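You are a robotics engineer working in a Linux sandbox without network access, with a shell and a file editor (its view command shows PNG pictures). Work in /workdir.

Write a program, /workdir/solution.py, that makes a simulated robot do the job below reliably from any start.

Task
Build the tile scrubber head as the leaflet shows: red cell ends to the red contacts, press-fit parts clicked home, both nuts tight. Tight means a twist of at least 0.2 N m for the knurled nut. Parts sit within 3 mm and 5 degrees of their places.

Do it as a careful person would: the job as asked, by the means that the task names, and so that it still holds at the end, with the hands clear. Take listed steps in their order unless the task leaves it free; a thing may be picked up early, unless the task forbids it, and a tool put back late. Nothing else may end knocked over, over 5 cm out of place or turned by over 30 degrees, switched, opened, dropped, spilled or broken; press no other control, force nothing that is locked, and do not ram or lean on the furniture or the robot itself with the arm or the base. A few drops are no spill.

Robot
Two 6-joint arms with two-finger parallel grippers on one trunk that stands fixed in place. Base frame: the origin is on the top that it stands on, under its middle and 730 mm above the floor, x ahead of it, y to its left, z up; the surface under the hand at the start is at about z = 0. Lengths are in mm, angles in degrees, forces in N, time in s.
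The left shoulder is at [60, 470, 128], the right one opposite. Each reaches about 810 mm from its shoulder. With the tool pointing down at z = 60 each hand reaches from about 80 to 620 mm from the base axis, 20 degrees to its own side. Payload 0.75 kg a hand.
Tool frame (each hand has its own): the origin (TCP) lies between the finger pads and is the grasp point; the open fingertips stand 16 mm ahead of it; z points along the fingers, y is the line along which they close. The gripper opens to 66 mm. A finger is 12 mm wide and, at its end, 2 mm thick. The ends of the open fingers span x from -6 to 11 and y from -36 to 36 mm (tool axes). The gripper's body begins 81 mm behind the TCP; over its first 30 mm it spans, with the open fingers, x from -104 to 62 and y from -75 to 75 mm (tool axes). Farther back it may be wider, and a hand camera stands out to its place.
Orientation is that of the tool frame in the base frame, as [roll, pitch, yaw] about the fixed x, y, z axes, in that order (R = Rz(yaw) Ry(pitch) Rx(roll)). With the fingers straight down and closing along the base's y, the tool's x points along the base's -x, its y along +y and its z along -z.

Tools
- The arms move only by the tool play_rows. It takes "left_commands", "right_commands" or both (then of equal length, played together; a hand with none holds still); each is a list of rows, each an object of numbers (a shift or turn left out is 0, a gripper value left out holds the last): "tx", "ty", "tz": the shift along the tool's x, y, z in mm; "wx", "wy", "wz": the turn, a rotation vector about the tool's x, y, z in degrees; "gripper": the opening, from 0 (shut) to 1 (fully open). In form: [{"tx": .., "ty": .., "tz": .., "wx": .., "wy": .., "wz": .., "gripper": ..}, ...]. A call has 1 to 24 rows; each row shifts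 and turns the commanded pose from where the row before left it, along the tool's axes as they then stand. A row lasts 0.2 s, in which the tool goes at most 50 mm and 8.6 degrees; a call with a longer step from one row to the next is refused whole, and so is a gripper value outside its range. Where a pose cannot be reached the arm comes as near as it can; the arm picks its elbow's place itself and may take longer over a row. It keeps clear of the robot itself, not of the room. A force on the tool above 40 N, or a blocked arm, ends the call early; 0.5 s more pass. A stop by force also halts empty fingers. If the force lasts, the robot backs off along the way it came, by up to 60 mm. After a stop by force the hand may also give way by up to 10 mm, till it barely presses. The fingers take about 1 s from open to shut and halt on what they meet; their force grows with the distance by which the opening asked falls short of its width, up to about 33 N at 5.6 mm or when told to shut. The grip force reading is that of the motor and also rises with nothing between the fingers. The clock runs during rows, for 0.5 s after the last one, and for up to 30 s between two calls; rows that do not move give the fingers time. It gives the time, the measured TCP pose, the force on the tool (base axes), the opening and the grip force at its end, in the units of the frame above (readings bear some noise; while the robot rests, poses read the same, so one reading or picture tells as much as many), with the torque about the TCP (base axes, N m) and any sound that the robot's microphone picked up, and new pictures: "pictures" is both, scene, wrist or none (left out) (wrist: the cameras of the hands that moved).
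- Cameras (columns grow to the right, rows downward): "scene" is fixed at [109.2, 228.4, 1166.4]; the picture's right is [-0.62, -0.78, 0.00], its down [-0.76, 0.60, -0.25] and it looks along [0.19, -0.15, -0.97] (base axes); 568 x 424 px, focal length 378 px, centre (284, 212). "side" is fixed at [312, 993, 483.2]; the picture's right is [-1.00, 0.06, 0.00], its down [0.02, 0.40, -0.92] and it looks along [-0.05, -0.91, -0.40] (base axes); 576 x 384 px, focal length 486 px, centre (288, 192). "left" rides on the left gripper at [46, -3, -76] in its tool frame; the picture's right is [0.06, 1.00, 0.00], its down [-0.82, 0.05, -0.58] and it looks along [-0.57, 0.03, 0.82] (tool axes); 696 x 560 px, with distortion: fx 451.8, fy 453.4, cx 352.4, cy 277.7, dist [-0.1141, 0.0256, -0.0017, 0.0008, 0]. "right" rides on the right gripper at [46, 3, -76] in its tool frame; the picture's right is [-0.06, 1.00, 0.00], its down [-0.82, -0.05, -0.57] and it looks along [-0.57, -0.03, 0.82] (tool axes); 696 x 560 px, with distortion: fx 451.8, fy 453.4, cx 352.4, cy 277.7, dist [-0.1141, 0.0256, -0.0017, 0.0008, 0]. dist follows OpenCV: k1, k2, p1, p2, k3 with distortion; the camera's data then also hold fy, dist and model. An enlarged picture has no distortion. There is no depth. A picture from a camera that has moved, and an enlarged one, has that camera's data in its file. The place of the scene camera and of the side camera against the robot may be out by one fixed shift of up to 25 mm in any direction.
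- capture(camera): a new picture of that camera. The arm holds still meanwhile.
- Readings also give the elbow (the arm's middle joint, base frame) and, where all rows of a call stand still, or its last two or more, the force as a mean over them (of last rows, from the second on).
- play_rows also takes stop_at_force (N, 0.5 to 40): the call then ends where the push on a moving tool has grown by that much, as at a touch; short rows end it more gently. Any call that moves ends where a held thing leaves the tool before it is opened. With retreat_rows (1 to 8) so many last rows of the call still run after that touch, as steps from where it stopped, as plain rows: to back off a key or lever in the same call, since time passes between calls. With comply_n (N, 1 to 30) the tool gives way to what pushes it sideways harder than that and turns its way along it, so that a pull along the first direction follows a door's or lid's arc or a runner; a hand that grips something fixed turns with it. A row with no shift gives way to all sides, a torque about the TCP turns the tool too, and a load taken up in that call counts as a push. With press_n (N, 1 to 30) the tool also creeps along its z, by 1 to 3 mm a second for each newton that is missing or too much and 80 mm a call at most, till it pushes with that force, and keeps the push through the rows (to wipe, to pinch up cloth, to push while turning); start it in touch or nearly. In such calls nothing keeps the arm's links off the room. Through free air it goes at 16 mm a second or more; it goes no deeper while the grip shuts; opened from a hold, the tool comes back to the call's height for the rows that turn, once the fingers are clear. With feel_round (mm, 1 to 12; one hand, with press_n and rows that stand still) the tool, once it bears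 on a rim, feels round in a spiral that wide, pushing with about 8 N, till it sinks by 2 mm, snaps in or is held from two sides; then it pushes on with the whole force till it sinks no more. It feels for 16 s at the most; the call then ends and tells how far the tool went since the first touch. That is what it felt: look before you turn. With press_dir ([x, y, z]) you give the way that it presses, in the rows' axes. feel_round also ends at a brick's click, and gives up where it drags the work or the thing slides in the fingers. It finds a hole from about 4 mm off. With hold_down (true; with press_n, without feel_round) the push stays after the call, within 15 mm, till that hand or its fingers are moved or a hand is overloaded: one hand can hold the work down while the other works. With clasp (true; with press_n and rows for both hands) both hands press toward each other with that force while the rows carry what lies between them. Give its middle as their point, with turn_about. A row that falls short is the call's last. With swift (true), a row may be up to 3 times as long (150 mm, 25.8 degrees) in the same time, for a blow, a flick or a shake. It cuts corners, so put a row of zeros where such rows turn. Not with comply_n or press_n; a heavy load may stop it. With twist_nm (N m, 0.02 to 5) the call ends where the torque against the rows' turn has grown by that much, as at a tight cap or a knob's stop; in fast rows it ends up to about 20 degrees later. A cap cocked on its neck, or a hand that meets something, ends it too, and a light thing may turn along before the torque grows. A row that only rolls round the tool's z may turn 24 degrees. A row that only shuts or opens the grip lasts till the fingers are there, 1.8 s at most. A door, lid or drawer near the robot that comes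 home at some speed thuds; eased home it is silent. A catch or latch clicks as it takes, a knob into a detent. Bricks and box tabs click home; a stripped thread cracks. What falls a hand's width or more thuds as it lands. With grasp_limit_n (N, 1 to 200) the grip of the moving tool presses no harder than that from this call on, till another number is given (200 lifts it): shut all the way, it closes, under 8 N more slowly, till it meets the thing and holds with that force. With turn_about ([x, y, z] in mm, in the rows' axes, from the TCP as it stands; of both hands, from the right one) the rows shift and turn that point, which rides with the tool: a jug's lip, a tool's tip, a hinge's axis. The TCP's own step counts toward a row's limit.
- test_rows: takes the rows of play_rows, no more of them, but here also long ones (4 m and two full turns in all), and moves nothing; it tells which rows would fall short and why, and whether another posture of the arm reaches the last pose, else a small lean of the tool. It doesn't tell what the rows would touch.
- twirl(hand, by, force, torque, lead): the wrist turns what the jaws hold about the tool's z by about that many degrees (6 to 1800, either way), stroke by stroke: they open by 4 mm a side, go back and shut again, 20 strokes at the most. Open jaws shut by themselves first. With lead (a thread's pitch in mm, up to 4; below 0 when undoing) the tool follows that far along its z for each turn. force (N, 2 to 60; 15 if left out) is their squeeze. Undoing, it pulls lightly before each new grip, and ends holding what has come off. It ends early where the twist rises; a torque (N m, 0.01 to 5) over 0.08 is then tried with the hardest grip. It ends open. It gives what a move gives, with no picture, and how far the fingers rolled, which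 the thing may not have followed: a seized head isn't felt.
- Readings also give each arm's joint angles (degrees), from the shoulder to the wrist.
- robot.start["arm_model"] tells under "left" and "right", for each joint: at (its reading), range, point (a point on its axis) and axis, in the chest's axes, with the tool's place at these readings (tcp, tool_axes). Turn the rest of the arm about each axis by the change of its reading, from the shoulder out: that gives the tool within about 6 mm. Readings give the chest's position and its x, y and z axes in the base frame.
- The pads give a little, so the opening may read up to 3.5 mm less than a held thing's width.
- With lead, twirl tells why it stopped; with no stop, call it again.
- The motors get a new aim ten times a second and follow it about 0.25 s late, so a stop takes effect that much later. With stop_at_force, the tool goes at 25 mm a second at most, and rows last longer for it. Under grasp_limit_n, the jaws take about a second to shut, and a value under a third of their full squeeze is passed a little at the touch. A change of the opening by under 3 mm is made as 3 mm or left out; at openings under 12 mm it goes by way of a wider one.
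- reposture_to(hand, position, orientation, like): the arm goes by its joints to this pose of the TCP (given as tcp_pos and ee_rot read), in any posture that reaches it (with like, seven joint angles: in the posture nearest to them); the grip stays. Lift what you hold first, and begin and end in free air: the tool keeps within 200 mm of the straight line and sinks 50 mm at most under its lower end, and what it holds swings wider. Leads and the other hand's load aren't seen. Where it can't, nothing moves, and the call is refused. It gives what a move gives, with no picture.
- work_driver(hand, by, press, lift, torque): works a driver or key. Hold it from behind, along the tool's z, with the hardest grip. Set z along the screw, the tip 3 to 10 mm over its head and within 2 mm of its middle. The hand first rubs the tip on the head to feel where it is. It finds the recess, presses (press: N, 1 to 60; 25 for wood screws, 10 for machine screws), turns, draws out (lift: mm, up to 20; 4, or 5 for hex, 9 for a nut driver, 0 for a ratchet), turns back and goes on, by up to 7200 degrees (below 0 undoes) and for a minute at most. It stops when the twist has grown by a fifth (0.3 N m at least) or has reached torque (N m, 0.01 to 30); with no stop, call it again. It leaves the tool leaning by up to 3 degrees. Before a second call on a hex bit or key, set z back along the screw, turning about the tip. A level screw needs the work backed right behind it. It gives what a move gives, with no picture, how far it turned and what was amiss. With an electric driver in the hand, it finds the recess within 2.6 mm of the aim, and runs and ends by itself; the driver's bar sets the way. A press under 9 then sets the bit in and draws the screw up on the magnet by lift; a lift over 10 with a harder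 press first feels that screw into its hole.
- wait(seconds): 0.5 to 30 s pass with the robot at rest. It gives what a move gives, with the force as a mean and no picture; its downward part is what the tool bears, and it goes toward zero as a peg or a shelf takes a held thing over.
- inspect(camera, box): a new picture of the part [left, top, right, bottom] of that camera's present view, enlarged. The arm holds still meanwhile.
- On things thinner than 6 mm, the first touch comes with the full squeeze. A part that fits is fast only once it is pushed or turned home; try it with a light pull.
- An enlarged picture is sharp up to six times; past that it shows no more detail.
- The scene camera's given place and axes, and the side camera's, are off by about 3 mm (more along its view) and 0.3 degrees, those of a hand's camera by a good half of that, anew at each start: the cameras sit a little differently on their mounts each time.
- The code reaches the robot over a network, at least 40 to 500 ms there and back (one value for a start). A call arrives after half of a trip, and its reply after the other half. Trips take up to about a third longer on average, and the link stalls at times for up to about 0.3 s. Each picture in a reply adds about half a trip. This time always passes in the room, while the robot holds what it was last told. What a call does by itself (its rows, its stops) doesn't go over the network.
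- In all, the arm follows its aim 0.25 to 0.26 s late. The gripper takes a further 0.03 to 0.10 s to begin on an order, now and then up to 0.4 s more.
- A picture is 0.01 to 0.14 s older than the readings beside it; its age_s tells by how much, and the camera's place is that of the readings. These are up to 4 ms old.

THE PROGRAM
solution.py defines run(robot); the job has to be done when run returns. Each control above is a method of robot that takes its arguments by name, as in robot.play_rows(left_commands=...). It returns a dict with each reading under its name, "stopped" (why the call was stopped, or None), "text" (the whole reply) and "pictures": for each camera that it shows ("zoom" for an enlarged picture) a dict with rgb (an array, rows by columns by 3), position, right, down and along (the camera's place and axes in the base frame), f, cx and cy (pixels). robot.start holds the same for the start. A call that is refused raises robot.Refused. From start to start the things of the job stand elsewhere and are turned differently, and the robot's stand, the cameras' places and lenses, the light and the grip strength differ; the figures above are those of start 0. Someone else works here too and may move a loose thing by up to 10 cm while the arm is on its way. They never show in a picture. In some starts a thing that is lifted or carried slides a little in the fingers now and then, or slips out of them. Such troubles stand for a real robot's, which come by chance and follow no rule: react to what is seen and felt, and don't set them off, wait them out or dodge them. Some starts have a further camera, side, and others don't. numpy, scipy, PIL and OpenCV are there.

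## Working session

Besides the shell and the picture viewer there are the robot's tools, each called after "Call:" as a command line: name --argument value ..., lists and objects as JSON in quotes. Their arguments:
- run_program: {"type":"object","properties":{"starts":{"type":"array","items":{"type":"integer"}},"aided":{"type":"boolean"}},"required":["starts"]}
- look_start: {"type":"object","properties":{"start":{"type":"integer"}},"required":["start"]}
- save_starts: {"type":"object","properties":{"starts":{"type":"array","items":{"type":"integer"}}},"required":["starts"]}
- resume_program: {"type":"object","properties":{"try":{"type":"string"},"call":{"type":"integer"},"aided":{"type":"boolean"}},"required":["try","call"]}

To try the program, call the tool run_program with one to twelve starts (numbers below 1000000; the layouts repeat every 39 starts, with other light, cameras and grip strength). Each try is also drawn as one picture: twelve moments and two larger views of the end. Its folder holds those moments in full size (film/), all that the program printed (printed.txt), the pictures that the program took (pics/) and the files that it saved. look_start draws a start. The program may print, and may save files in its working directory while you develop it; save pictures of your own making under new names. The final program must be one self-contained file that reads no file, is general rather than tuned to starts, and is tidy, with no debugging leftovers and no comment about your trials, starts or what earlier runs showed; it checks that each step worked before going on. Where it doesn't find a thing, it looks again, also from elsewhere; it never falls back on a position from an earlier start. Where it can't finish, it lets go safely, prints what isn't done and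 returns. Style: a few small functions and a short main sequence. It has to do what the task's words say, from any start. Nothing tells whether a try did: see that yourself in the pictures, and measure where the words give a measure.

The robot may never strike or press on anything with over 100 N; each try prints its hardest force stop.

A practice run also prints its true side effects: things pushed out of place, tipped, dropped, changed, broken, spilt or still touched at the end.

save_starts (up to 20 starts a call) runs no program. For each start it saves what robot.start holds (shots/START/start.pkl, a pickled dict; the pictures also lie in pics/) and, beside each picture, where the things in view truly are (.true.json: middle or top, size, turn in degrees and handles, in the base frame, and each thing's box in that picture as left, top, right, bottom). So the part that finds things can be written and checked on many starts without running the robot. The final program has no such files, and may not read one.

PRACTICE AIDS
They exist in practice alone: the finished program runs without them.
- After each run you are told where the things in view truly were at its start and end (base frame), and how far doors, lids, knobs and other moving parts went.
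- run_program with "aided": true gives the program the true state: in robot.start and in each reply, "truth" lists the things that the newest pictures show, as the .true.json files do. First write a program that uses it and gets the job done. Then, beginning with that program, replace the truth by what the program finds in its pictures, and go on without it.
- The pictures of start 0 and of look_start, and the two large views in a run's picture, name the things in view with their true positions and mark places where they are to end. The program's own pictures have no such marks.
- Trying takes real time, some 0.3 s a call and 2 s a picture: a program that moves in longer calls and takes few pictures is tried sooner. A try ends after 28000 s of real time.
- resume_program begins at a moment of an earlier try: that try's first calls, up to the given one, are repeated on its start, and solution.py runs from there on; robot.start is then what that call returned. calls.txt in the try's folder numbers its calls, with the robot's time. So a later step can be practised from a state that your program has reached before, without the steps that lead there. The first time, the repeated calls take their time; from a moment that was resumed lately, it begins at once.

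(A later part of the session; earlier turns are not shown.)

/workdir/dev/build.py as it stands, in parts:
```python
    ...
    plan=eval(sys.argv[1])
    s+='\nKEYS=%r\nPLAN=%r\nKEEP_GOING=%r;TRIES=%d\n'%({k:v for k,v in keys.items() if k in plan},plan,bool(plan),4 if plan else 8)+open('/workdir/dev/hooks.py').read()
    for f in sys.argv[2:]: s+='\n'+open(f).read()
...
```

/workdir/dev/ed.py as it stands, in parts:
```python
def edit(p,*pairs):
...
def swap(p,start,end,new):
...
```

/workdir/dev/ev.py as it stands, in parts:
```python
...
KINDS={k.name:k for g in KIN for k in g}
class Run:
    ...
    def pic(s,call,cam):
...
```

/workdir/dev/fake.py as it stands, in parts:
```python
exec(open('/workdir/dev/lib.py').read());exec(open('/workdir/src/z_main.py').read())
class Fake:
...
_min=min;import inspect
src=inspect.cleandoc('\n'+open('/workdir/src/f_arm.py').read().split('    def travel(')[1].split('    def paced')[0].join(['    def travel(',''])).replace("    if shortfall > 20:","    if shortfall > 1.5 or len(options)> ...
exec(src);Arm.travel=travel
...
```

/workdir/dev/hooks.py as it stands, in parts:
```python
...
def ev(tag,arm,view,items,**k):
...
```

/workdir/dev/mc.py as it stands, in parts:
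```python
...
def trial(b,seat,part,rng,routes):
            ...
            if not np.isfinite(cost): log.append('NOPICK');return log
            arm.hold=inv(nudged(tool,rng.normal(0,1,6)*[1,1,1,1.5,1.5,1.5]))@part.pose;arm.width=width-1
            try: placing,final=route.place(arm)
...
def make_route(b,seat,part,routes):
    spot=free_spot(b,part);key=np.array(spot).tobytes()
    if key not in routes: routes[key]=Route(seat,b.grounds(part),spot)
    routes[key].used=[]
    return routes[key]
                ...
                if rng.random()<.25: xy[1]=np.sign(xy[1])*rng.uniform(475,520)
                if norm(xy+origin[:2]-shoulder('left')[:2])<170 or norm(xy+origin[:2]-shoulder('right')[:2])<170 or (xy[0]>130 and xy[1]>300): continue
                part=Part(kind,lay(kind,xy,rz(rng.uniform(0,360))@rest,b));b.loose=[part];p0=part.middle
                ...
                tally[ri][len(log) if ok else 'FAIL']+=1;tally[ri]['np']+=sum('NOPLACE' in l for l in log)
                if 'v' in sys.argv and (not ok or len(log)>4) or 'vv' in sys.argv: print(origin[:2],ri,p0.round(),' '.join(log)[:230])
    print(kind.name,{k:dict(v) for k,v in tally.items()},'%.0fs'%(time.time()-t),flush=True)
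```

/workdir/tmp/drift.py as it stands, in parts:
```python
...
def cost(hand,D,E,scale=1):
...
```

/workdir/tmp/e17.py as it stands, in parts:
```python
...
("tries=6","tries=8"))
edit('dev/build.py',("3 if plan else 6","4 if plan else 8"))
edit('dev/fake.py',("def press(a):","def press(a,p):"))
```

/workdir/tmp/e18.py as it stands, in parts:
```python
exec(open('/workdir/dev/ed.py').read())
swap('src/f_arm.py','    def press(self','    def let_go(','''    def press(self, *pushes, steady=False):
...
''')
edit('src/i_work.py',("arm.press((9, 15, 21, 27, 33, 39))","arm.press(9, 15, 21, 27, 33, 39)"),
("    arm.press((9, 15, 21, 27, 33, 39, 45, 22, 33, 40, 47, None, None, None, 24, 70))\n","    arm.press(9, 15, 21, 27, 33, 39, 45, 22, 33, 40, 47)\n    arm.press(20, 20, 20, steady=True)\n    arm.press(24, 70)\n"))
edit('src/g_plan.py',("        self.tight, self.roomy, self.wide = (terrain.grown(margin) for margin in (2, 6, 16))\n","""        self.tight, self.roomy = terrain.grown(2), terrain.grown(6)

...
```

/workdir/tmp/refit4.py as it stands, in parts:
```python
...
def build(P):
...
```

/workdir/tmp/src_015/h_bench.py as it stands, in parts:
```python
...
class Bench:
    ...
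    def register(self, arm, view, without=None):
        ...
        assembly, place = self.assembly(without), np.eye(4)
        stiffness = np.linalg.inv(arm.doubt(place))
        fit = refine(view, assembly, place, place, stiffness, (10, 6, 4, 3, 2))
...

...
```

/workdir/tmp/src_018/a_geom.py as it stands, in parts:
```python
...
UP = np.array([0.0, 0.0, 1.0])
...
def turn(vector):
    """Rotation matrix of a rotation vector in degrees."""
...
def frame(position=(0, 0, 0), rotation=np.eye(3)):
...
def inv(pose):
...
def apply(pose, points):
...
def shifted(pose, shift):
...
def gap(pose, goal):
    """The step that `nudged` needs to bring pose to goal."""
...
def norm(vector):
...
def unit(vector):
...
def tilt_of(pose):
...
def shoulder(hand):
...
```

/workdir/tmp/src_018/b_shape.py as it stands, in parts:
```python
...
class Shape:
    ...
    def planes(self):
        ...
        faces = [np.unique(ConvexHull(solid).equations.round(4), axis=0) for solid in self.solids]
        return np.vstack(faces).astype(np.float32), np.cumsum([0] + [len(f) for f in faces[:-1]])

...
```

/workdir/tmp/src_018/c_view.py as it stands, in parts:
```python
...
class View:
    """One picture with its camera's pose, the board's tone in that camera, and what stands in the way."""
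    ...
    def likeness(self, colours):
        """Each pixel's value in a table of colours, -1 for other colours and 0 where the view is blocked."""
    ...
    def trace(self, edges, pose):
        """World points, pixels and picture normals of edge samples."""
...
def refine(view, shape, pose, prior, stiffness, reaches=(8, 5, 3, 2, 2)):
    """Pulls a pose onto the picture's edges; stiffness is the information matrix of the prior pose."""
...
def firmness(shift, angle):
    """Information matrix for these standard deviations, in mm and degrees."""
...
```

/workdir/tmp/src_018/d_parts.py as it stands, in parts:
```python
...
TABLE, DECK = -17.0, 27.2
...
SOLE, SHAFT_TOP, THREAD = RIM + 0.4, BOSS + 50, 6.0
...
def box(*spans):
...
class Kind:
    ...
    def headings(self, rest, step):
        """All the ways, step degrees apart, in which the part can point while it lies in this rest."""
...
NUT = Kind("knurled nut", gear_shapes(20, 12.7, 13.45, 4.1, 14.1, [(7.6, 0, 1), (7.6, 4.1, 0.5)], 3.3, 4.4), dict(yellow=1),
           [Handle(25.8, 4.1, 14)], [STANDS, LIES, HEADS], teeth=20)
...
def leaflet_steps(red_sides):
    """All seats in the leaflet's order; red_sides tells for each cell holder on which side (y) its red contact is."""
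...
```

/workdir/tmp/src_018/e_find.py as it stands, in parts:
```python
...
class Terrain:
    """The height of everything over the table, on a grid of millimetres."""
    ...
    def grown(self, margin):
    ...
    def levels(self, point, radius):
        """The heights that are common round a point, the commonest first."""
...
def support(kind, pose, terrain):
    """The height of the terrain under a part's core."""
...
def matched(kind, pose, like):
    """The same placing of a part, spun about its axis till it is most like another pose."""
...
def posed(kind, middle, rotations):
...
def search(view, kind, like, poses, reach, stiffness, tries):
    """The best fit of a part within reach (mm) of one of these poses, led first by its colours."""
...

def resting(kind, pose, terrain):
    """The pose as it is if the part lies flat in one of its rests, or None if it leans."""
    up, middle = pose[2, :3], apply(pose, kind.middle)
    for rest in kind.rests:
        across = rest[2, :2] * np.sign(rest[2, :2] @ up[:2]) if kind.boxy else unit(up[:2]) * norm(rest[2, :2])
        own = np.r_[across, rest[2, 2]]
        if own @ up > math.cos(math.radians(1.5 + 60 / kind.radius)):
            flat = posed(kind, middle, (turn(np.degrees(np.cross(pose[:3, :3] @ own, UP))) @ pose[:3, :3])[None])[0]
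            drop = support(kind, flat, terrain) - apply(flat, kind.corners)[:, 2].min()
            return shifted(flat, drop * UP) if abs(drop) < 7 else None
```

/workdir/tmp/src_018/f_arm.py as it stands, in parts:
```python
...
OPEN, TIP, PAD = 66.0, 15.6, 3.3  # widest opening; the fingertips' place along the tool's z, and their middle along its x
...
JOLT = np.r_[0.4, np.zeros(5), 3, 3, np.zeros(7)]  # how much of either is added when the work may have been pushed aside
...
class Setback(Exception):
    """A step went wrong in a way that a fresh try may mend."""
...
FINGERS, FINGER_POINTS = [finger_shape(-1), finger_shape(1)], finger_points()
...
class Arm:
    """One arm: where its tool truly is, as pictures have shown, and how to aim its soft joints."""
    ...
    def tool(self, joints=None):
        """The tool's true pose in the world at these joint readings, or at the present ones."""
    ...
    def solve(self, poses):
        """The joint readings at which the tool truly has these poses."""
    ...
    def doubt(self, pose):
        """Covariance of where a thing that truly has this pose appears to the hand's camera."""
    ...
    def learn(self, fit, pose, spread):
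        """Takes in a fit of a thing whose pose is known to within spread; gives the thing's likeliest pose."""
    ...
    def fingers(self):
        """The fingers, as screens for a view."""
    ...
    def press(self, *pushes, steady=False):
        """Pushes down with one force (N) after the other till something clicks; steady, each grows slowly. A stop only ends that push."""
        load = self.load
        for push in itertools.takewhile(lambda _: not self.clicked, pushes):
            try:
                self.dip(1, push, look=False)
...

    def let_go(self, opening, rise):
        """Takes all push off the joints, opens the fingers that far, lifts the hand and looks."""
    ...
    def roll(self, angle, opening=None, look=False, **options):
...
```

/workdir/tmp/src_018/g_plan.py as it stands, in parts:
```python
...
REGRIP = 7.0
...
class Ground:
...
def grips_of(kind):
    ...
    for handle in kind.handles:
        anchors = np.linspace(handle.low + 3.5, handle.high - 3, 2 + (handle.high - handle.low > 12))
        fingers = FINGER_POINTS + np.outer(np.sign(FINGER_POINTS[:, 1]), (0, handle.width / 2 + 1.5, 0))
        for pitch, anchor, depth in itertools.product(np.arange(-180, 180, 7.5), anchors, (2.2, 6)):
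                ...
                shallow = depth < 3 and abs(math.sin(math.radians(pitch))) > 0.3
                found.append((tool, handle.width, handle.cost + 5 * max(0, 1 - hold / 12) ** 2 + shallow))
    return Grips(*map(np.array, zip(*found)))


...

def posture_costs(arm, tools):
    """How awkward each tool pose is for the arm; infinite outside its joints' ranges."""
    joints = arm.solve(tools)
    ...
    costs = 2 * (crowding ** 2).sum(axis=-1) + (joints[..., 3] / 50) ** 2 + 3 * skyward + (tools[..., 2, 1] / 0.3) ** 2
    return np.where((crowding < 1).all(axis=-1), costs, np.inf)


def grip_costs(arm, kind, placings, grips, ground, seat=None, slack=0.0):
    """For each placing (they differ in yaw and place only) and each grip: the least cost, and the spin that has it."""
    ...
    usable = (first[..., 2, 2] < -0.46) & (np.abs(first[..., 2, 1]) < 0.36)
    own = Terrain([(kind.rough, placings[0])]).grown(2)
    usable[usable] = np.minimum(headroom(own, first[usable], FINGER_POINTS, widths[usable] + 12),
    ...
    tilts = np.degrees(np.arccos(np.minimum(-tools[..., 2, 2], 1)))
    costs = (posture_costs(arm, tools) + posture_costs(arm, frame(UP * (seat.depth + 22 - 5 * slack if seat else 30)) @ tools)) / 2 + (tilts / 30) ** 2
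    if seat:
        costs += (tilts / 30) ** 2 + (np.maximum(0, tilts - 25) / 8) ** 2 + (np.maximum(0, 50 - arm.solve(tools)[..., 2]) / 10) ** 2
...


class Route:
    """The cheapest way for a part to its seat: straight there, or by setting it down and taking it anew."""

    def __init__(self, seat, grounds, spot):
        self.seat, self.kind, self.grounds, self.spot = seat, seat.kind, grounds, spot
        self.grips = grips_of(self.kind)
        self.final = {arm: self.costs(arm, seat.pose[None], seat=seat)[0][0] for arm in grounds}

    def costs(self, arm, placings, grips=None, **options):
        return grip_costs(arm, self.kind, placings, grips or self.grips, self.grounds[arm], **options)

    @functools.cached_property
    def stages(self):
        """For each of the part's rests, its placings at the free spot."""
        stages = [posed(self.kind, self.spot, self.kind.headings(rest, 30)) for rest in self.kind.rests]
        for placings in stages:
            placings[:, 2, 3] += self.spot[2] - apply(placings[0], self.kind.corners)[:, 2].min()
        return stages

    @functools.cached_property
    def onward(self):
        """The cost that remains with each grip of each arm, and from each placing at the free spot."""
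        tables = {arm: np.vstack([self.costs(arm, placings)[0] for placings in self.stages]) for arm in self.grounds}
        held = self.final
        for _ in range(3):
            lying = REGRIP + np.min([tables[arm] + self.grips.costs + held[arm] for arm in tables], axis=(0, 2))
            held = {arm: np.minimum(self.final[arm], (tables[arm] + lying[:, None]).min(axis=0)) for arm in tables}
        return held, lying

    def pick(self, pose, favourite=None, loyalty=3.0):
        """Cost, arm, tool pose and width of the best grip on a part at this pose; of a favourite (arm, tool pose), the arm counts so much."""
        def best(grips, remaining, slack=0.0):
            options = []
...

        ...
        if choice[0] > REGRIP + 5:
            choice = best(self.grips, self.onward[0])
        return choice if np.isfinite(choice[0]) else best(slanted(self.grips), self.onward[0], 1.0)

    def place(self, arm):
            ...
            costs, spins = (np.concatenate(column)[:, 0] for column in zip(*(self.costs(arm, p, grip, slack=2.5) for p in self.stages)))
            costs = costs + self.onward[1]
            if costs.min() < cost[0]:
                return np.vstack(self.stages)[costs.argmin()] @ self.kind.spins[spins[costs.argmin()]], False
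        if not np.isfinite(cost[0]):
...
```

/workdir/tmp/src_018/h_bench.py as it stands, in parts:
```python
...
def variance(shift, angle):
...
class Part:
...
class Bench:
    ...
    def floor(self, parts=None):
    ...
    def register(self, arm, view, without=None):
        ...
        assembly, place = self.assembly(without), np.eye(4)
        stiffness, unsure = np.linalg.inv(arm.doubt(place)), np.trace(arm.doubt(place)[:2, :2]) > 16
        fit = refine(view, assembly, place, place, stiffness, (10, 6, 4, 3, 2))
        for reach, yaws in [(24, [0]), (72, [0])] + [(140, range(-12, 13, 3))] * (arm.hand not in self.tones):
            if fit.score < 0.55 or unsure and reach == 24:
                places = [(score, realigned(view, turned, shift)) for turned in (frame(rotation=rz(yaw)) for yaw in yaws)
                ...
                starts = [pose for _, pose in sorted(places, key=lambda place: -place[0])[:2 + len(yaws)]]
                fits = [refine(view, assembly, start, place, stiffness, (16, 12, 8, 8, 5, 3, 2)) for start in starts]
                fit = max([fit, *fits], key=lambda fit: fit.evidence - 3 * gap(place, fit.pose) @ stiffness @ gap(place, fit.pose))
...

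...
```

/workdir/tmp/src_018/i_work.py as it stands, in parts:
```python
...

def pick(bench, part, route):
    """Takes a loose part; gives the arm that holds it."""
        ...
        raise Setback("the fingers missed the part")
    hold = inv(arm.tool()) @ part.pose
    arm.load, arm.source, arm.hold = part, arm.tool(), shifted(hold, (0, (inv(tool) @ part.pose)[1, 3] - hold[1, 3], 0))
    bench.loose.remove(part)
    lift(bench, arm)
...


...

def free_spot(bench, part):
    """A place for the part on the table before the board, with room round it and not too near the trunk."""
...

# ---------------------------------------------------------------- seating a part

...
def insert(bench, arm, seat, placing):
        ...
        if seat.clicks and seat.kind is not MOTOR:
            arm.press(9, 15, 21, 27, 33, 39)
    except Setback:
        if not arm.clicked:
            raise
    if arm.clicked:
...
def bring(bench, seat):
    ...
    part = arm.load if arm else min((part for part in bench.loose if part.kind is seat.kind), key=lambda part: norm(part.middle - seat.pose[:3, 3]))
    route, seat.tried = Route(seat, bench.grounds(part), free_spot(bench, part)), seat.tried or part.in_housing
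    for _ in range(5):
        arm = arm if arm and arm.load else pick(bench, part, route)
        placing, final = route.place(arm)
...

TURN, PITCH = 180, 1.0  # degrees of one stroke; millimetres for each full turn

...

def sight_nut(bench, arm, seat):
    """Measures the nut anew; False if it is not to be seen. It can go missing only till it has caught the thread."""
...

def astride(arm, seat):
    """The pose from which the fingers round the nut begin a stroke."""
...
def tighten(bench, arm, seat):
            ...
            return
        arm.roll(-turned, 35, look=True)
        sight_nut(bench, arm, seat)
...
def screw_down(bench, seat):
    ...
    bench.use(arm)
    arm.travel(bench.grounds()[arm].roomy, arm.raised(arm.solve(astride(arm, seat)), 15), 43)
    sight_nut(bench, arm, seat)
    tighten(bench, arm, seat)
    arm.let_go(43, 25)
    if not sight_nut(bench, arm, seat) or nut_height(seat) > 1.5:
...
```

```bash
cd /workdir; cat > tmp/e19.py <<'E'
exec(open('/workdir/dev/ed.py').read())
# registration: always several starts
edit('src/h_bench.py',
("stiffness, unsure = np.linalg.inv(arm.doubt(place)), np.trace(arm.doubt(place)[:2, :2]) > 16","stiffness = np.linalg.inv(arm.doubt(place))"),
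("if fit.score < 0.55 or unsure and reach == 24:","if fit.score < 0.55 or reach == 24:"),
("fits = [refine(view, assembly, start, place, stiffness, (16, 12, 8, 8, 5, 3, 2)) for start in starts]",
 "fits = [refine(view, assembly, start, place, stiffness, reaches) for start in starts for reaches in ((16, 12, 8, 8, 5, 3, 2), (6, 4, 3, 2))]"))
# flat rests
swap('src/e_find.py','def resting(',None,'''def resting(kind, pose, terrain):
    """The pose as it is if the part lies flat in one of its rests, or None if it leans. On even ground it hardly can."""
    up, middle = pose[2, :3], apply(pose, kind.middle)
    even = len(terrain.levels(middle, kind.radius + 2)) == 1
    for rest in kind.rests:
        across = rest[2, :2] * np.sign(rest[2, :2] @ up[:2]) if kind.boxy else unit(up[:2]) * norm(rest[2, :2])
        own = np.r_[across, rest[2, 2]]
        if own @ up > math.cos(math.radians(1.5 + (60 + 170 * even) / kind.radius)):
            flat = posed(kind, middle, (turn(np.degrees(np.cross(pose[:3, :3] @ own, UP))) @ pose[:3, :3])[None])[0]
            drop = support(kind, flat, terrain) - apply(flat, kind.corners)[:, 2].min()
            return shifted(flat, drop * UP) if abs(drop) < 7 + 4 * even else None
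''')
# pressing
edit('src/f_arm.py',
('''        """Pushes down with one force (N) after the other till something clicks; steady, each grows slowly. A stop only ends that push."""
        load = self.load
        for push in itertools.takewhile(lambda _: not self.clicked, pushes):
''','''        """Pushes down with one force (N) after the other till something clicks, or a load skids; steady, each grows slowly. A stop only ends that push."""
        load, start = self.load, self.tool()
        for push in pushes:
            if self.clicked or load and norm(apply(self.tool() - start, TIP * UP)[:2]) > 4:
                return
'''))
edit('src/i_work.py',
('''            arm.press(9, 15, 21, 27, 33, 39)
''','''            arm.press(9, 15, 21, 27, 33, 39)
            if not arm.clicked and norm(measure(bench, arm, placing)[:2]) > 2.2:
                raise Setback("the part has skidded off its seat")
'''),
('''    hold = inv(arm.tool()) @ part.pose
    arm.load, arm.source, arm.hold = part, arm.tool(), shifted(hold, (0, (inv(tool) @ part.pose)[1, 3] - hold[1, 3], 0))
''','''    hold, meant = (squared(part.kind, inv(pose) @ part.pose) for pose in (arm.tool(), tool))
    arm.load, arm.source, arm.hold = part, arm.tool(), shifted(hold, (0, meant[1, 3] - hold[1, 3], 0))
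'''),
('''def pick(bench, part, route):''','''def squared(kind, hold):
    """A part's pose in the tool after the pads have turned it square to them."""
    across, pinch = hold[1, :3], frame((PAD, 0, TIP - 5))
    square = unit(across * (np.abs(across) == np.abs(across).max() if kind.boxy else (1, 1, 0)))
    return pinch @ frame(rotation=turn(np.degrees(np.cross(hold[:3, :3] @ square, (0, 1, 0))))) @ inv(pinch) @ hold


def pick(bench, part, route):'''),
("free_spot(bench, part)), seat.tried","free_spots(bench, part)), seat.tried"),
("    for _ in range(5):\n        arm = arm if arm and arm.load","    for _ in range(6):\n        arm = arm if arm and arm.load"),
("arm.roll(-turned, 35, look=True)","arm.roll(-turned, ASTRIDE, look=True)"),
("arm.solve(astride(arm, seat)), 15), 43)","arm.solve(astride(arm, seat)), 15), ASTRIDE)"),
("arm.let_go(43, 25)","arm.let_go(ASTRIDE, 25)"),
("TURN, PITCH = 180, 1.0  # degrees of one stroke; millimetres for each full turn","TURN, PITCH, ASTRIDE = 180, 1.0, 43  # degrees of one stroke; millimetres for each full turn; opening between strokes"))
swap('src/i_work.py','def free_spot(','# ---------------------------------------------------------------- seating','''def free_spots(bench, part):
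    """Places for the part on the table before the board, with room round them and not too near the trunk."""
    size, others = part.kind.radius, [other for other in bench.loose if other is not part]
    spots = np.array(box([min(-212, -170 - size)], range(-240, 241, 15), [TABLE]))
    crowd = sum((norm(spots - other.middle) < other.kind.radius + max(size, 90) for other in others), np.zeros(len(spots)))
    wanted = np.outer((-1, 1), max(60, 1.45 * size) + np.array([0, 100])).reshape(-1, 1) - bench.origin[1]
    return spots[np.unique(np.argmin(500 * crowd + np.abs(spots[:, 1] - wanted), axis=1))]


''')
swap('src/i_work.py','def sight_nut(','def astride(','''def home_in(bench, arm, nut):
    """Learns where the arm truly is from a nut on its stud, for the bare plate round it tells little."""
    view = bench.hand_view(arm)
    fit = search(view, NUT, view.likeness(NUT.colours), nut.pose[None], 15, firmness((6, 6, 1), 1), 3)
    if fit.score > 0.5:
        arm.spread = arm.spread + np.diag(JOLT ** 2)
        arm.learn(fit, matched(NUT, nut.pose, fit.pose), variance((0.3, 0.3, 1), 10))


def sight_nut(bench, arm, seat):
    """Measures the nut anew; False if it is not to be seen. It can go missing only till it has caught the thread."""
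    heights = np.arange(-1, nut_height(seat) + 2.5, 1.5) - THREAD
    part = seen_at(bench, arm, seat, heights)
    if not part:
        if nut_height(seat) > THREAD - 2.5:
            seat.part = None
            raise Setback("the nut is not on its stud")
        home_in(bench, arm, seat.part)
        part = seen_at(bench, arm, seat, heights)
    if part:
        seat.part.pose = frame(part.pose[:3, 3])
    return part is not None


''')
edit('src/z_main.py',("tries=8","tries=12"))
edit('dev/build.py',("4 if plan else 8","4 if plan else 12"))
# planner
edit('src/g_plan.py',
('''        anchors = np.linspace(handle.low + 3.5, handle.high - 3, 2 + (handle.high - handle.low > 12))
''','''        length = handle.high - handle.low
        anchors = [*np.linspace(handle.low + 3.5, handle.high - 3, 2 + (length > 12)), *[handle.low - 1, handle.high + 1] * (length < 9)]
'''),
('''                found.append((tool, handle.width, handle.cost + 5 * max(0, 1 - hold / 12) ** 2 + shallow))''',
'''                beyond = not handle.low < anchor < handle.high
                found.append((tool, handle.width, handle.cost + 5 * max(0, 1 - hold / 12) ** 2 + shallow + 1.5 * beyond))'''),
('''def posture_costs(arm, tools):
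    """How awkward each tool pose is for the arm; infinite outside its joints' ranges."""''','''def posture_costs(arm, tools, spare=0):
    """How awkward each tool pose is for the arm; infinite unless its joints have so many degrees to spare."""'''),
("np.where((crowding < 1).all(axis=-1), costs, np.inf)","np.where((crowding < 1 - spare / 15).all(axis=-1), costs, np.inf)"),
("def grip_costs(arm, kind, placings, grips, ground, seat=None, slack=0.0):","def grip_costs(arm, kind, placings, grips, ground, seat=None, slack=0.0, spare=0):"),
("    costs = (posture_costs(arm, tools) + posture_costs(arm, frame(UP * (seat.depth + 22 - 5 * slack if seat else 30)) @ tools)) / 2 + (tilts / 30) ** 2\n",
 "    above = frame(UP * (seat.depth + 22 - 5 * slack if seat else 30)) @ tools\n    costs = (posture_costs(arm, tools, spare) + posture_costs(arm, above, spare)) / 2 + (tilts / 30) ** 2\n"))
swap('src/g_plan.py','class Route:','    def pick(self','''class Route:
    """The cheapest way for a part to its seat: straight there, or by setting it down and taking it anew."""

    def __init__(self, seat, grounds, spots):
        self.seat, self.kind, self.grounds = seat, seat.kind, grounds
        self.grips = grips_of(self.kind)
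        self.final = {arm: self.costs(arm, seat.pose[None], seat=seat)[0][0] for arm in grounds}
        self.stages = [np.vstack([posed(self.kind, spot, self.kind.headings(rest, 30)) for spot in spots]) for rest in self.kind.rests]
        for placings in self.stages:
            placings[:, 2, 3] += TABLE - apply(placings[0], self.kind.corners)[:, 2].min()
        self.visits = np.zeros(sum(map(len, self.stages)))

    def costs(self, arm, placings, grips=None, ground=None, **options):
        return grip_costs(arm, self.kind, placings, grips or self.grips, ground or self.grounds[arm], **options)

    @functools.cached_property
    def tables(self):
        """For each arm, the cost of each grip at each placing on a free spot; one that is only just possible is dearer."""
        def table(arm, **options):
            return np.vstack([self.costs(arm, placings, **options)[0] for placings in self.stages])

        return {arm: np.minimum(table(arm) + 10, table(arm, ground=Ground(ground.tight.grown(3)), spare=5)) for arm, ground in self.grounds.items()}

    def onward(self):
        """The cost that remains with each grip of each arm, and from each placing on a free spot; one that was tried before is dearer."""
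        held = self.final
        for _ in range(3):
            lying = REGRIP + 15 * self.visits + np.min([table + self.grips.costs + held[arm] for arm, table in self.tables.items()], axis=(0, 2))
            held = {arm: np.minimum(self.final[arm], (table + lying[:, None]).min(axis=0)) for arm, table in self.tables.items()}
        return held, lying

''')
edit('src/g_plan.py',("choice = best(self.grips, self.onward[0])","choice = best(self.grips, self.onward()[0])"),("self.onward[0], 1.0)","self.onward()[0], 1.0)"),
('''            costs = costs + self.onward[1]
            if costs.min() < cost[0]:
''','''            costs = costs + self.onward()[1]
            if costs.min() < cost[0]:
                self.visits[costs.argmin()] += 1
'''))
E
cat dev/ed.py; python3 tmp/e19.py && sed -i 's/spot=free_spot(b,part)/spot=free_spots(b,part)/; s/routes\[key\].used=\[\]/routes[key].visits[:]=0/' dev/mc.py && python3 - <<'E'
exec(open('/workdir/dev/ed.py').read())
edit('dev/mc.py',("                if norm(xy+origin[:2]-shoulder('left')","                elif rng.random()<.3 and kind.radius<30: xy=np.array([rng.choice([-1,1])*rng.uniform(105+kind.radius,155),rng.uniform(-140,140)])\n                if norm(xy+origin[:2]-shoulder('left')"))
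E
(timeout 560 python3 dev/mc.py 0,7 8 v > tmp/o1.txt 2>&1 &  timeout 560 python3 dev/mc.py 1,2,5,8,12 6 v > tmp/o2.txt 2>&1; wait); cat tmp/o1.txt tmp/o2.txt | cut -c1-260 | head -60
```

```text
def edit(p,*pairs):
    p='/workdir/'+p;s=open(p).read()
    for a,b in pairs:
        assert s.count(a)==1,(a,s.count(a));s=s.replace(a,b)
    open(p,'w').write(s)
def swap(p,start,end,new):
    p='/workdir/'+p;s=open(p).read();i=s.index(start);j=s.index(end,i+1) if end else len(s)
    open(p,'w').write(s[:i]+new+s[j:])
fuse {0: {2: 4, 'np': 1, 1: 28}, 1: {2: 21, 'np': 0, 3: 2, 1: 8}, 2: {2: 21, 'np': 0, 1: 7, 3: 2, 4: 2}, 3: {3: 16, 'np': 0, 2: 15}} 36s
pinion {0: {1: 32, 'np': 0}, 1: {1: 11, 'np': 0, 2: 18}, 2: {2: 30, 'np': 0, 3: 1}} 61s
control module {0: {1: 20, 'np': 0, 2: 3}, 1: {2: 19, 'np': 0, 1: 3, 3: 1}, 2: {2: 18, 'np': 0, 1: 3, 3: 2}, 3: {2: 16, 'np': 0, 3: 6}} 32s
motor {0: {1: 23, 'np': 0}, 1: {1: 7, 'np': 0, 2: 14, 3: 2, 4: 1}} 28s
idler gear {0: {1: 24, 'np': 0}, 1: {1: 10, 'np': 0, 2: 13}, 2: {2: 24, 'np': 0}} 52s
drive gear {0: {1: 24, 'np': 0}, 1: {3: 4, 'np': 6, 2: 15, 1: 4, 4: 1}} 14s
knurled nut {0: {1: 24, 'np': 0}, 1: {1: 12, 'np': 0, 2: 11}, 2: {2: 21, 'np': 0, 3: 3}} 27s
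```

```bash
cd /workdir; sed -i 's/arm.hold=inv(nudged(tool,rng.normal(0,1,6)\*\[1,1,1,1.5,1.5,1.5\]))@part.pose;/h=squared(part.kind,inv(nudged(tool,rng.normal(0,1,6)*[1,1,1,1.5,1.5,1.5]))@part.pose);arm.hold=shifted(h,(0,squared(part.kind,inv(tool)@part.pose)[1,3]-h[1,3],0));/' dev/mc.py; sed -i "s/if 'v' in sys.argv and (not ok or len(log)>4)/if 'v' in sys.argv and (not ok or len(log)>3 or 'NOPL' in str(log))/" dev/mc.py
(timeout 560 python3 dev/mc.py 0,7,3 14 v > tmp/o1.txt 2>&1 &  timeout 560 python3 dev/mc.py 8,9,2,11,13,15,16,10 12 v > tmp/o2.txt 2>&1; wait); cat tmp/o1.txt tmp/o2.txt | cut -c1-220 | head -70
```

```text
fuse {0: {2: 6, 'np': 0, 1: 50}, 1: {2: 33, 'np': 0, 3: 3, 1: 17}, 2: {2: 38, 'np': 0, 1: 11, 3: 6}, 3: {3: 36, 'np': 0, 2: 20}} 45s
pinion {0: {1: 55, 'np': 0}, 1: {1: 22, 'np': 0, 2: 33}, 2: {2: 55, 'np': 0, 3: 1}} 90s
cell {0: {1: 52, 'np': 0}} 4s
(395, 5) 1 [-80. 218.  16.] l9 NOPLACE l9(w12 c36)>T114/8 l62(w12 c30)>SEAT54
(395, -45) 1 [  40. -218.   16.] r9 NOPLACE r9(w12 c37)>T114/9 r62(w12 c29)>SEAT51
(345, -45) 1 [ -62. -205.   16.] r9 NOPLACE r9(w12 c34)>T114/8 r62(w12 c27)>SEAT52
(345, 5) 1 [ -38. -485.   -1.] r9(w12 c41)>T114/7 l9 NOPLACE l9(w12 c34)>T114/9 l62(w12 c27)>SEAT53
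(345, 5) 1 [ 135. -244.   16.] r14(w12 c43)>T114/13 l9 NOPLACE l9(w12 c34)>T114/11 l62(w12 c27)>SEAT54
drive gear {0: {1: 45, 'np': 0}, 1: {3: 5, 'np': 5, 2: 23, 1: 16, 4: 2}} 21s
(345, 5) 1 [  58. -330.   16.] r9(w12 c41)>T114/7 l9(w12 c34)>T114/11 l62(w12 c27)>T0/49 l15(w12 c1)>SEAT15
drive gear {0: {1: 47, 'np': 0}, 1: {2: 29, 'np': 0, 1: 12, 3: 5, 4: 1}} 22s
motor {0: {1: 46, 'np': 0}, 1: {1: 14, 'np': 0, 2: 32, 3: 1}} 35s
knurled nut {0: {1: 48, 'np': 0}, 1: {1: 20, 'np': 0, 2: 25}, 2: {2: 46, 'np': 0, 3: 2}} 40s
driving disc {0: {1: 46, 'np': 0}} 4s
brush ring {0: {1: 45, 'np': 0}} 5s
brush ring {0: {1: 48, 'np': 0}} 6s
sole plate {0: {1: 47, 'np': 0}} 2s
```

```bash
cd /workdir; python3 - <<'E'
exec(open('/workdir/dev/ed.py').read())
s=open('/workdir/src/g_plan.py').read()
if '.grown(2 * (slack < 2))' not in s:
    edit('src/g_plan.py',("own = Terrain([(kind.rough, placings[0])]).grown(2)","own = Terrain([(kind.rough, placings[0])]).grown(2 * (slack < 2))"))
E
diff -r tmp/src_018 src | grep -c '^[<>]'; timeout 300 python3 dev/mc.py 8 12 v | cut -c1-200 | tail -8
cat > tmp/t20.py <<'E'
exec(open('/workdir/tmp/t16.py').read().split("if sys.argv")[0])
R=Run('018:24')
class B(Bench):
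    def __init__(s): pass
    def hand_view(s,arm): return View(s.pic,arm.tool()@arm.mount,arm.fingers(),s.board)
for c in (407,420,444,453,462):
    e=[e for e in R.events if e['call']==c and e['tag']=='seated'][-1]
    a=Arm.__new__(Arm);a.hand=e['hand'];a.origin=e['origin'];a.joints=e['joints'];a.mount=R.mounts[a.hand];a.width=e['width'];a.errors=e['errors'];a.spread=e['spread'];a.load=None
    b=B();b.pic=R.pic(c,a.hand);b.board=e['board'];b.seats=leaflet_steps([-1,-1]);b.tones={'left':1,'right':1}
    for s,(n,p) in zip(b.seats,e['fitted']): s.part=Part(KINDS[n],p)
    seat=b.seats[12];t=a.tool();print(c,'before',seat.part.pose[:3,3],end=' ');ok=sight_nut(b,a,seat);print(ok,seat.part.pose[:3,3],'h %.1f'%nut_height(seat),'arm',gap(t,a.tool()))
E
python3 tmp/t20.py
```

```text
139
(395, -45) 1 [  65. -205.   16.] r9(w12 c42)>T114/10 l9(w12 c35)>T114/7 l62(w12 c28)>T0/50 l7(w12 c0)>SEAT11
drive gear {0: {1: 48, 'np': 0}, 1: {2: 23, 'np': 0, 1: 12, 3: 8, 4: 1}} 23s
407 before [57.7  -0.76 63.26] True [57.79 -0.76 62.9 ] h -0.2 arm [ 0.    0.   -0.01  0.   -0.    0.  ]
420 before [57.8  -0.61 62.74] True [57.71 -0.92 62.93] h -0.1 arm [-3.34  9.99  4.05 -0.16  0.25 -0.02]
444 before [57.8  -0.61 62.74] True [57.58 -0.84 62.35] h -0.7 arm [-0.11  6.89  0.06 -0.01 -0.03  0.07]
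453 before [57.8  -0.61 62.74] True [57.75 -0.61 62.29] h -0.8 arm [ 0.5   6.05 -0.79  0.06  0.02  0.07]
462 before [57.8  -0.61 62.74] True [57.9  -0.66 61.81] h -1.2 arm [ 0.62  6.2  -0.92  0.59  0.16  0.46]
```

```bash
cd /workdir; cat > tmp/t21.py <<'E'
__name__='x'
exec(open('/workdir/dev/ev.py').read())
class B(Bench):
    def __init__(s): pass
    def hand_view(s,arm): return View(s.pic,s.cam,[(sh,s.cam@inv(arm.mount)@frame((0,k*arm.width/2,0)),1.2) for sh,k in zip(FINGERS,(-1,1))],s.board)
n=0
for st in range(20,32):
    R=Run('018:%d'%st)
    for e in R.events:
        if e['tag']!='sight' or not e['ok']: continue
        K=KINDS[e['items'][0][0]];P=e['items'][0][1];n+=1
        if min(abs(tilt_of(P)-t) for t in (0,90,114,180))<1.5: continue
        a=Arm.__new__(Arm);a.hand=e['hand'];a.origin=e['origin'];a.joints=e['joints'];a.mount=R.mounts[a.hand];a.width=e['width'];a.errors=e['errors'];a.spread=e['spread'];a.load=None
        b=B();b.pic=R.pic(e['call'],a.hand);b.cam=e['pose'];b.board=e['board'];b.seats=leaflet_steps([-1,-1]);b.tones={'left':1,'right':1}
        for s,(m,p) in zip(b.seats,e['fitted']): s.part=Part(KINDS[m],p)
        part=Part(K,e['prior']);b.loose=[Part(KINDS[m],p) for m,p in e['loose']]+[part];t=a.tool()
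        ok=b.sight(a,part,e['thorough'])
        print(st,e['call'],K.name[:6],'was tilt %.0f'%tilt_of(P),apply(P,K.middle).round(1),'now',ok,'%.0f'%tilt_of(part.pose),part.middle.round(1),'arm',gap(t,a.tool())[:3].round(1),b.floor().levels(part.middle,K.radius+2))
print(n)
E
timeout 500 python3 tmp/t21.py | sed 's/np.float32//g' | cut -c1-170 | head -60
```

```text
20 117 cell was tilt 86 [-122.4   59.6    9.3] now True 86 [-122.4   59.6    9.3] arm [0. 0. 0.] [(-0.0), (4.0)]
20 236 knurle was tilt 63 [-168.2   39.2   -6.1] now True 63 [-168.2   39.2   -6.1] arm [0. 0. 0.] [(-17.0), (-0.0)]
20 237 knurle was tilt 63 [-168.9   39.1   -4.9] now True 63 [-168.9   39.1   -4.9] arm [0. 0. 0.] [(-17.0), (-0.0)]
20 468 brush  was tilt 16 [ 184.5 -362.1   18.1] now True 16 [ 184.5 -362.1   18.1] arm [0. 0. 0.] [(-17.0), (-0.0)]
20 469 brush  was tilt 16 [ 184.7 -362.4   17.6] now True 16 [ 184.7 -362.4   17.6] arm [0. 0. 0.] [(-17.0), (-0.0)]
22 169 cell was tilt 86 [-123.8   59.2   12.9] now True 86 [-123.8   59.2   12.9] arm [0. 0. 0.] [(-0.0), (4.0)]
23 53 fuse was tilt 81 [126.9  69.2   4.3] now True 90 [127.7  68.    6.8] arm [ 0.6 -0.6  2.3] [(-0.0)]
24 85 cell was tilt 86 [-122.9   59.4    8.6] now True 86 [-122.9   59.4    8.6] arm [0. 0. 0.] [(-0.0), (4.0)]
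24 100 cell was tilt 93 [-122.3  -60.3    7.1] now True 93 [-122.3  -60.3    7.1] arm [0. 0. 0.] [(0.0), (4.0)]
25 26 fuse was tilt 84 [ 139.3 -116.7   10.6] now True 90 [ 139.3 -118.4    7.1] arm [-0.3 -1.  -3.9] [(-0.0)]
25 27 fuse was tilt 80 [ 140.  -117.1   10.3] now True 90 [ 139.9 -118.1    7. ] arm [-0.6 -0.7 -2.5] [(-0.0)]
25 575 brush  was tilt 17 [  50.6 -457.6   14.4] now True 17 [  50.6 -457.6   14.4] arm [0. 0. 0.] [(-17.0), (-0.0)]
25 576 brush  was tilt 17 [  50.8 -457.7   14.7] now True 17 [  50.8 -457.7   14.7] arm [0. 0. 0.] [(-17.0), (-0.0)]
26 87 cell was tilt 86 [-122.1   59.3    9.2] now True 86 [-122.1   59.3    9.2] arm [0. 0. 0.] [(-0.0), (4.0)]
26 488 brush  was tilt 33 [130.2 457.6   4.7] now True 33 [130.2 457.6   4.7] arm [0. 0. 0.] [(-17.0), (-0.0)]
26 489 brush  was tilt 34 [130.4 457.7   5.6] now True 34 [130.4 457.7   5.6] arm [0. 0. 0.] [(-17.0), (-0.0)]
27 23 fuse was tilt 82 [133.6  -2.4   7.8] now True 90 [133.8  -3.1   6.9] arm [-0.2 -0.3 -0.8] [(-0.0)]
27 24 fuse was tilt 82 [133.   -1.1   4.7] now True 90 [134.1  -1.2   6.9] arm [0.2 0.4 0.9] [(-0.0)]
27 120 cell was tilt 86 [-121.9   59.1   10.5] now True 86 [-121.9   59.1   10.5] arm [0. 0. 0.] [(-0.0), (4.0)]
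27 134 cell was tilt 94 [-122.6  -58.2    8.2] now True 94 [-122.6  -58.2    8.2] arm [0. 0. 0.] [(0.0), (4.0)]
27 627 brush  was tilt 33 [177.6 273.8   4.6] now True 33 [177.6 273.8   4.6] arm [0. 0. 0.] [(-17.0), (-0.0)]
27 628 brush  was tilt 36 [178.4 273.4   5.4] now True 36 [178.4 273.4   5.4] arm [0. 0. 0.] [(-17.0), (-0.0)]
28 98 cell was tilt 86 [-122.2   58.     9.8] now True 86 [-122.2   58.     9.8] arm [0. 0. 0.] [(-0.0), (4.0)]
28 169 pinion was tilt 102 [  5.3 485.6  -9.9] now True 90 [  5.1 485.5  -7.1] arm [-0.  -0.  -0.1] [(-17.0)]
28 170 pinion was tilt 102 [  5.4 485.5 -11.1] now True 90 [  5.2 485.4  -7.1] arm [ 0.1  0.  -0.1] [(-17.0)]
28 289 pinion was tilt 102 [  5.2 485.6 -10.6] now True 90 [  5.1 485.5  -7.1] arm [ 0.   0.  -0.2] [(-17.0)]
28 290 pinion was tilt 102 [  5.3 485.6 -11.6] now True 90 [  5.1 485.5  -7.1] arm [ 0.1 -0.  -0.1] [(-17.0)]
29 28 fuse was tilt 95 [135.8   2.5   6.9] now True 90 [136.3   2.    6.9] arm [ 0.4 -0.2  1.1] [(-0.0)]
29 56 contro was tilt 4 [131.4 -68.3  15.2] now True 0 [129.7 -68.2  13. ] arm [-1.  -0.3 -2. ] [(-0.0)]
29 116 cell was tilt 86 [-121.5   57.9   12.8] now True 86 [-121.5   57.9   12.8] arm [0. 0. 0.] [(-0.0), (4.0)]
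29 157 idler  was tilt 58 [134.9 459.   -1.8] now True 58 [134.9 459.   -1.8] arm [0. 0. 0.] [(-17.0), (-0.0)]
29 158 idler  was tilt 58 [135.2 458.7  -1.5] now True 58 [135.2 458.7  -1.5] arm [0. 0. 0.] [(-17.0), (-0.0)]
30 28 fuse was tilt 84 [133.    4.    6.2] now True 90 [133.5   3.8   6.9] arm [ 0.1 -0.4  0.6] [(-0.0)]
30 58 fuse was tilt 79 [148.4  10.7   6.5] now True 90 [148.   12.2   7. ] arm [-0.8  0.6 -4. ] [(-0.0)]
30 60 fuse was tilt 84 [149.5   8.4   4.4] now True 90 [149.6   9.4   6.9] arm [ 0.3 -0.5  1.2] [(-0.0)]
30 84 fuse was tilt 92 [150.7   8.7  13.9] now True 90 [148.8   9.9   7. ] arm [-1.   0.8 -5.9] [(-0.0)]
30 109 fuse was tilt 85 [149.4   8.2   6.5] now True 90 [149.7   8.5   6.9] arm [-0.1 -0.2  0.2] [(-0.0)]
30 122 fuse was tilt 78 [-212.4 -153.1   -7.6] now True 90 [-211.6 -154.1   -9.9] arm [-0.1 -0.6 -2. ] [(-17.0)]
30 123 fuse was tilt 83 [-212.  -152.9  -10.6] now True 90 [-211.4 -152.8  -10.1] arm [-0.1 -0.   0.4] [(-17.0)]
30 229 cell was tilt 86 [-122.2   60.6    8.9] now True 86 [-122.2   60.6    8.9] arm [0. 0. 0.] [(-0.0), (4.0)]
31 108 cell was tilt 87 [-122.3   58.7   12.2] now True 87 [-122.3   58.7   12.2] arm [0. 0. 0.] [(-0.0), (4.0)]
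491
```

```bash
cd /workdir; python3 dev/build.py "{}"; (timeout 560 python3 dev/fake.py 0 1 2 3 4 > tmp/o1.txt 2>&1 & timeout 560 python3 dev/fake.py 5 7 8 9 > tmp/o2.txt 2>&1; wait); cat tmp/o1.txt tmp/o2.txt | cut -c1-200 | tail -40
```

```text
2257 lines
  pick motor tilt 90 at [-212. -240.   -3.]: right w28 tooltilt 0 inhand 90 q [ 61.   0. 132.   0.  47.   1.] cost 20.6
     -> stage tilt 90 tooltilt 0 [ 59.  -2. 135.  -0.  47. 119.] t=148 cpu 8
  pick motor tilt 90 at [-212. -240.   -3.]: right w28 tooltilt 61 inhand 30 q [ 81.  35. 103. -26.  99. 143.] cost 13.6
     -> seat tooltilt 30 [  60.   43.   61.  -25.   57. -124.] t=170 cpu 8
   tamp left tilt 6 [50. 48. 45. -0. 81.  0.] [24.55 20.8  38.02]
  pick cell tilt 90 at [-123.   60.   13.]: left w18 tooltilt 0 inhand 90 q [ 61.  27.  88.   0.  65. -29.] cost 1.5
     -> seat tooltilt 0 [ 54.  34.  70.  -0.  75. -36.] t=217 cpu 9
  pick cell tilt 90 at [-123.  -60.   13.]: right w18 tooltilt 0 inhand 90 q [ 62.  30.  83.   0.  67. -28.] cost 1.5
     -> seat tooltilt 0 [ 55.  37.  65.   0.  78. -35.] t=246 cpu 10
  pick idler gear tilt 0 at [ 60. 335.   7.]: left w16 tooltilt 0 inhand 0 q [ 17.  21.  98.   0.  61. -26.] cost 1.6
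     -> seat tooltilt 0 [ 52.  46.  45.   0.  89. 142.] t=274 cpu 12
  pick idler gear tilt 0 at [ 75. 430.   7.]: left w16 tooltilt 15 inhand 15 q [  4.  13. 112.   1.  40.  -4.] cost 2.5
     -> seat tooltilt 15 [54. 41. 57.  2. 68. -7.] t=299 cpu 14
  pick pinion tilt 0 at [ 79. 382.   8.]: left w17 tooltilt 7 inhand 7 q [11. 28. 88. -0. 71. -0.] cost 3.3
     -> seat tooltilt 8 [  52.   47.   46.   -6.   82. -127.] t=323 cpu 15
  pick drive gear tilt 0 at [ 64. 175.  25.]: left w12 tooltilt 0 inhand 0 q [ 35.  33.  74.  -0.  73. -53.] cost 0.0
     -> seat tooltilt 0 [49. 38. 57.  0. 85.  4.] t=349 cpu 16
  pick drive gear tilt 0 at [ 64. 258.  25.]: left w12 tooltilt 23 inhand 22 q [24. 42. 62.  4. 98. 11.] cost 1.9
     -> seat tooltilt 22 [ 52.  46.  47.  15.  70. 139.] t=373 cpu 17
  pick sole plate tilt 0 at [-71. 341.  12.]: left w6 tooltilt 15 inhand 15 q [ 21.  11. 116.   3.  68.  11.] cost 0.8
     -> seat tooltilt 15 [  58.   42.   52.  -13.   78. -120.] t=399 cpu 18
  pick knurled nut tilt 0 at [-130.  137.    7.]: left w26 tooltilt 0 inhand 0 q [ 56.  16. 107.  -0.  57.  43.] cost 0.3
     -> seat tooltilt 0 [  58.   41.   51.    0.   88. -137.] t=432 cpu 19
   nut left tilt 0 t=547
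  pick knurled nut tilt 0 at [-157. -146.    7.]: left w26 tooltilt 23 inhand 22 q [  77.   51.   48.  -15.   63. -138.] cost 2.1
     -> seat tooltilt 23 [  54.   42.   52.  -15.   69. -138.] t=564 cpu 20
   nut left tilt 15 t=676
  pick driving disc tilt 0 at [ -70. -215.    8.]: right w40 tooltilt 30 inhand 30 q [38. 33. 84. 11. 91. 20.] cost 6.1
     -> seat tooltilt 30 [ 51.  44.  50.  21.  63. 135.] t=698 cpu 22
  pick driving disc tilt 0 at [-131. -381.    8.]: right w40 tooltilt 0 inhand 0 q [ 25.  -9. 140.   0.  49.  -5.] cost 0.3
     -> seat tooltilt 0 [  51.   41.   52.   -0.   88. -129.] t=726 cpu 22
  pick brush ring tilt 0 at [  81. -216.   15.]: right w22 tooltilt 23 inhand 23 q [ 40.  48.  50.  -8. 103. -20.] cost 4.5
     -> seat tooltilt 22 [  60.   43.   46.  -16.   75. -133.] t=754 cpu 23
  pick brush ring tilt 0 at [  87. -449.   15.]: right w22 tooltilt 0 inhand 0 q [  8.  16. 104.  -0.  60. -52.] cost 0.0
     -> seat tooltilt 0 [ 55.  37.  55.   0.  88. -20.] t=778 cpu 24
  pick brush lock tilt 0 at [137. 180.   8.]: left w21 tooltilt 0 inhand 0 q [  31.   47.   53.   -0.   80. -119.] cost 0.0
     -> seat tooltilt 0 [49. 38. 54.  0. 88.  4.] t=806 cpu 25
  pick brush lock tilt 0 at [145. 261.   8.]: left w21 tooltilt 23 inhand 22 q [23. 27. 92. -5. 39. 12.] cost 2.3
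     -> seat tooltilt 22 [56. 43. 48.  2. 67. -4.] t=829 cpu 26
 end t=881 calls 357 cpu 27
```

```bash
cd /workdir; grep -hE "Traceback|Error|ERROR|Setback|^ end|^[0-9]" tmp/o1.txt tmp/o2.txt | cut -c1-160 | head -20; rm -rf tmp/src_019; cp -r src tmp/src_019
python3 dev/build.py "{}"; python3 -c "import ast;ast.parse(open('/workdir/solution.py').read())"
```

```text
 end t=949 calls 387 cpu 34
 end t=997 calls 399 cpu 35
 end t=948 calls 382 cpu 32
 end t=909 calls 374 cpu 36
 end t=912 calls 371 cpu 36
 end t=938 calls 382 cpu 29
 end t=852 calls 347 cpu 30
 end t=814 calls 340 cpu 23
 end t=881 calls 357 cpu 27
2257 lines
```

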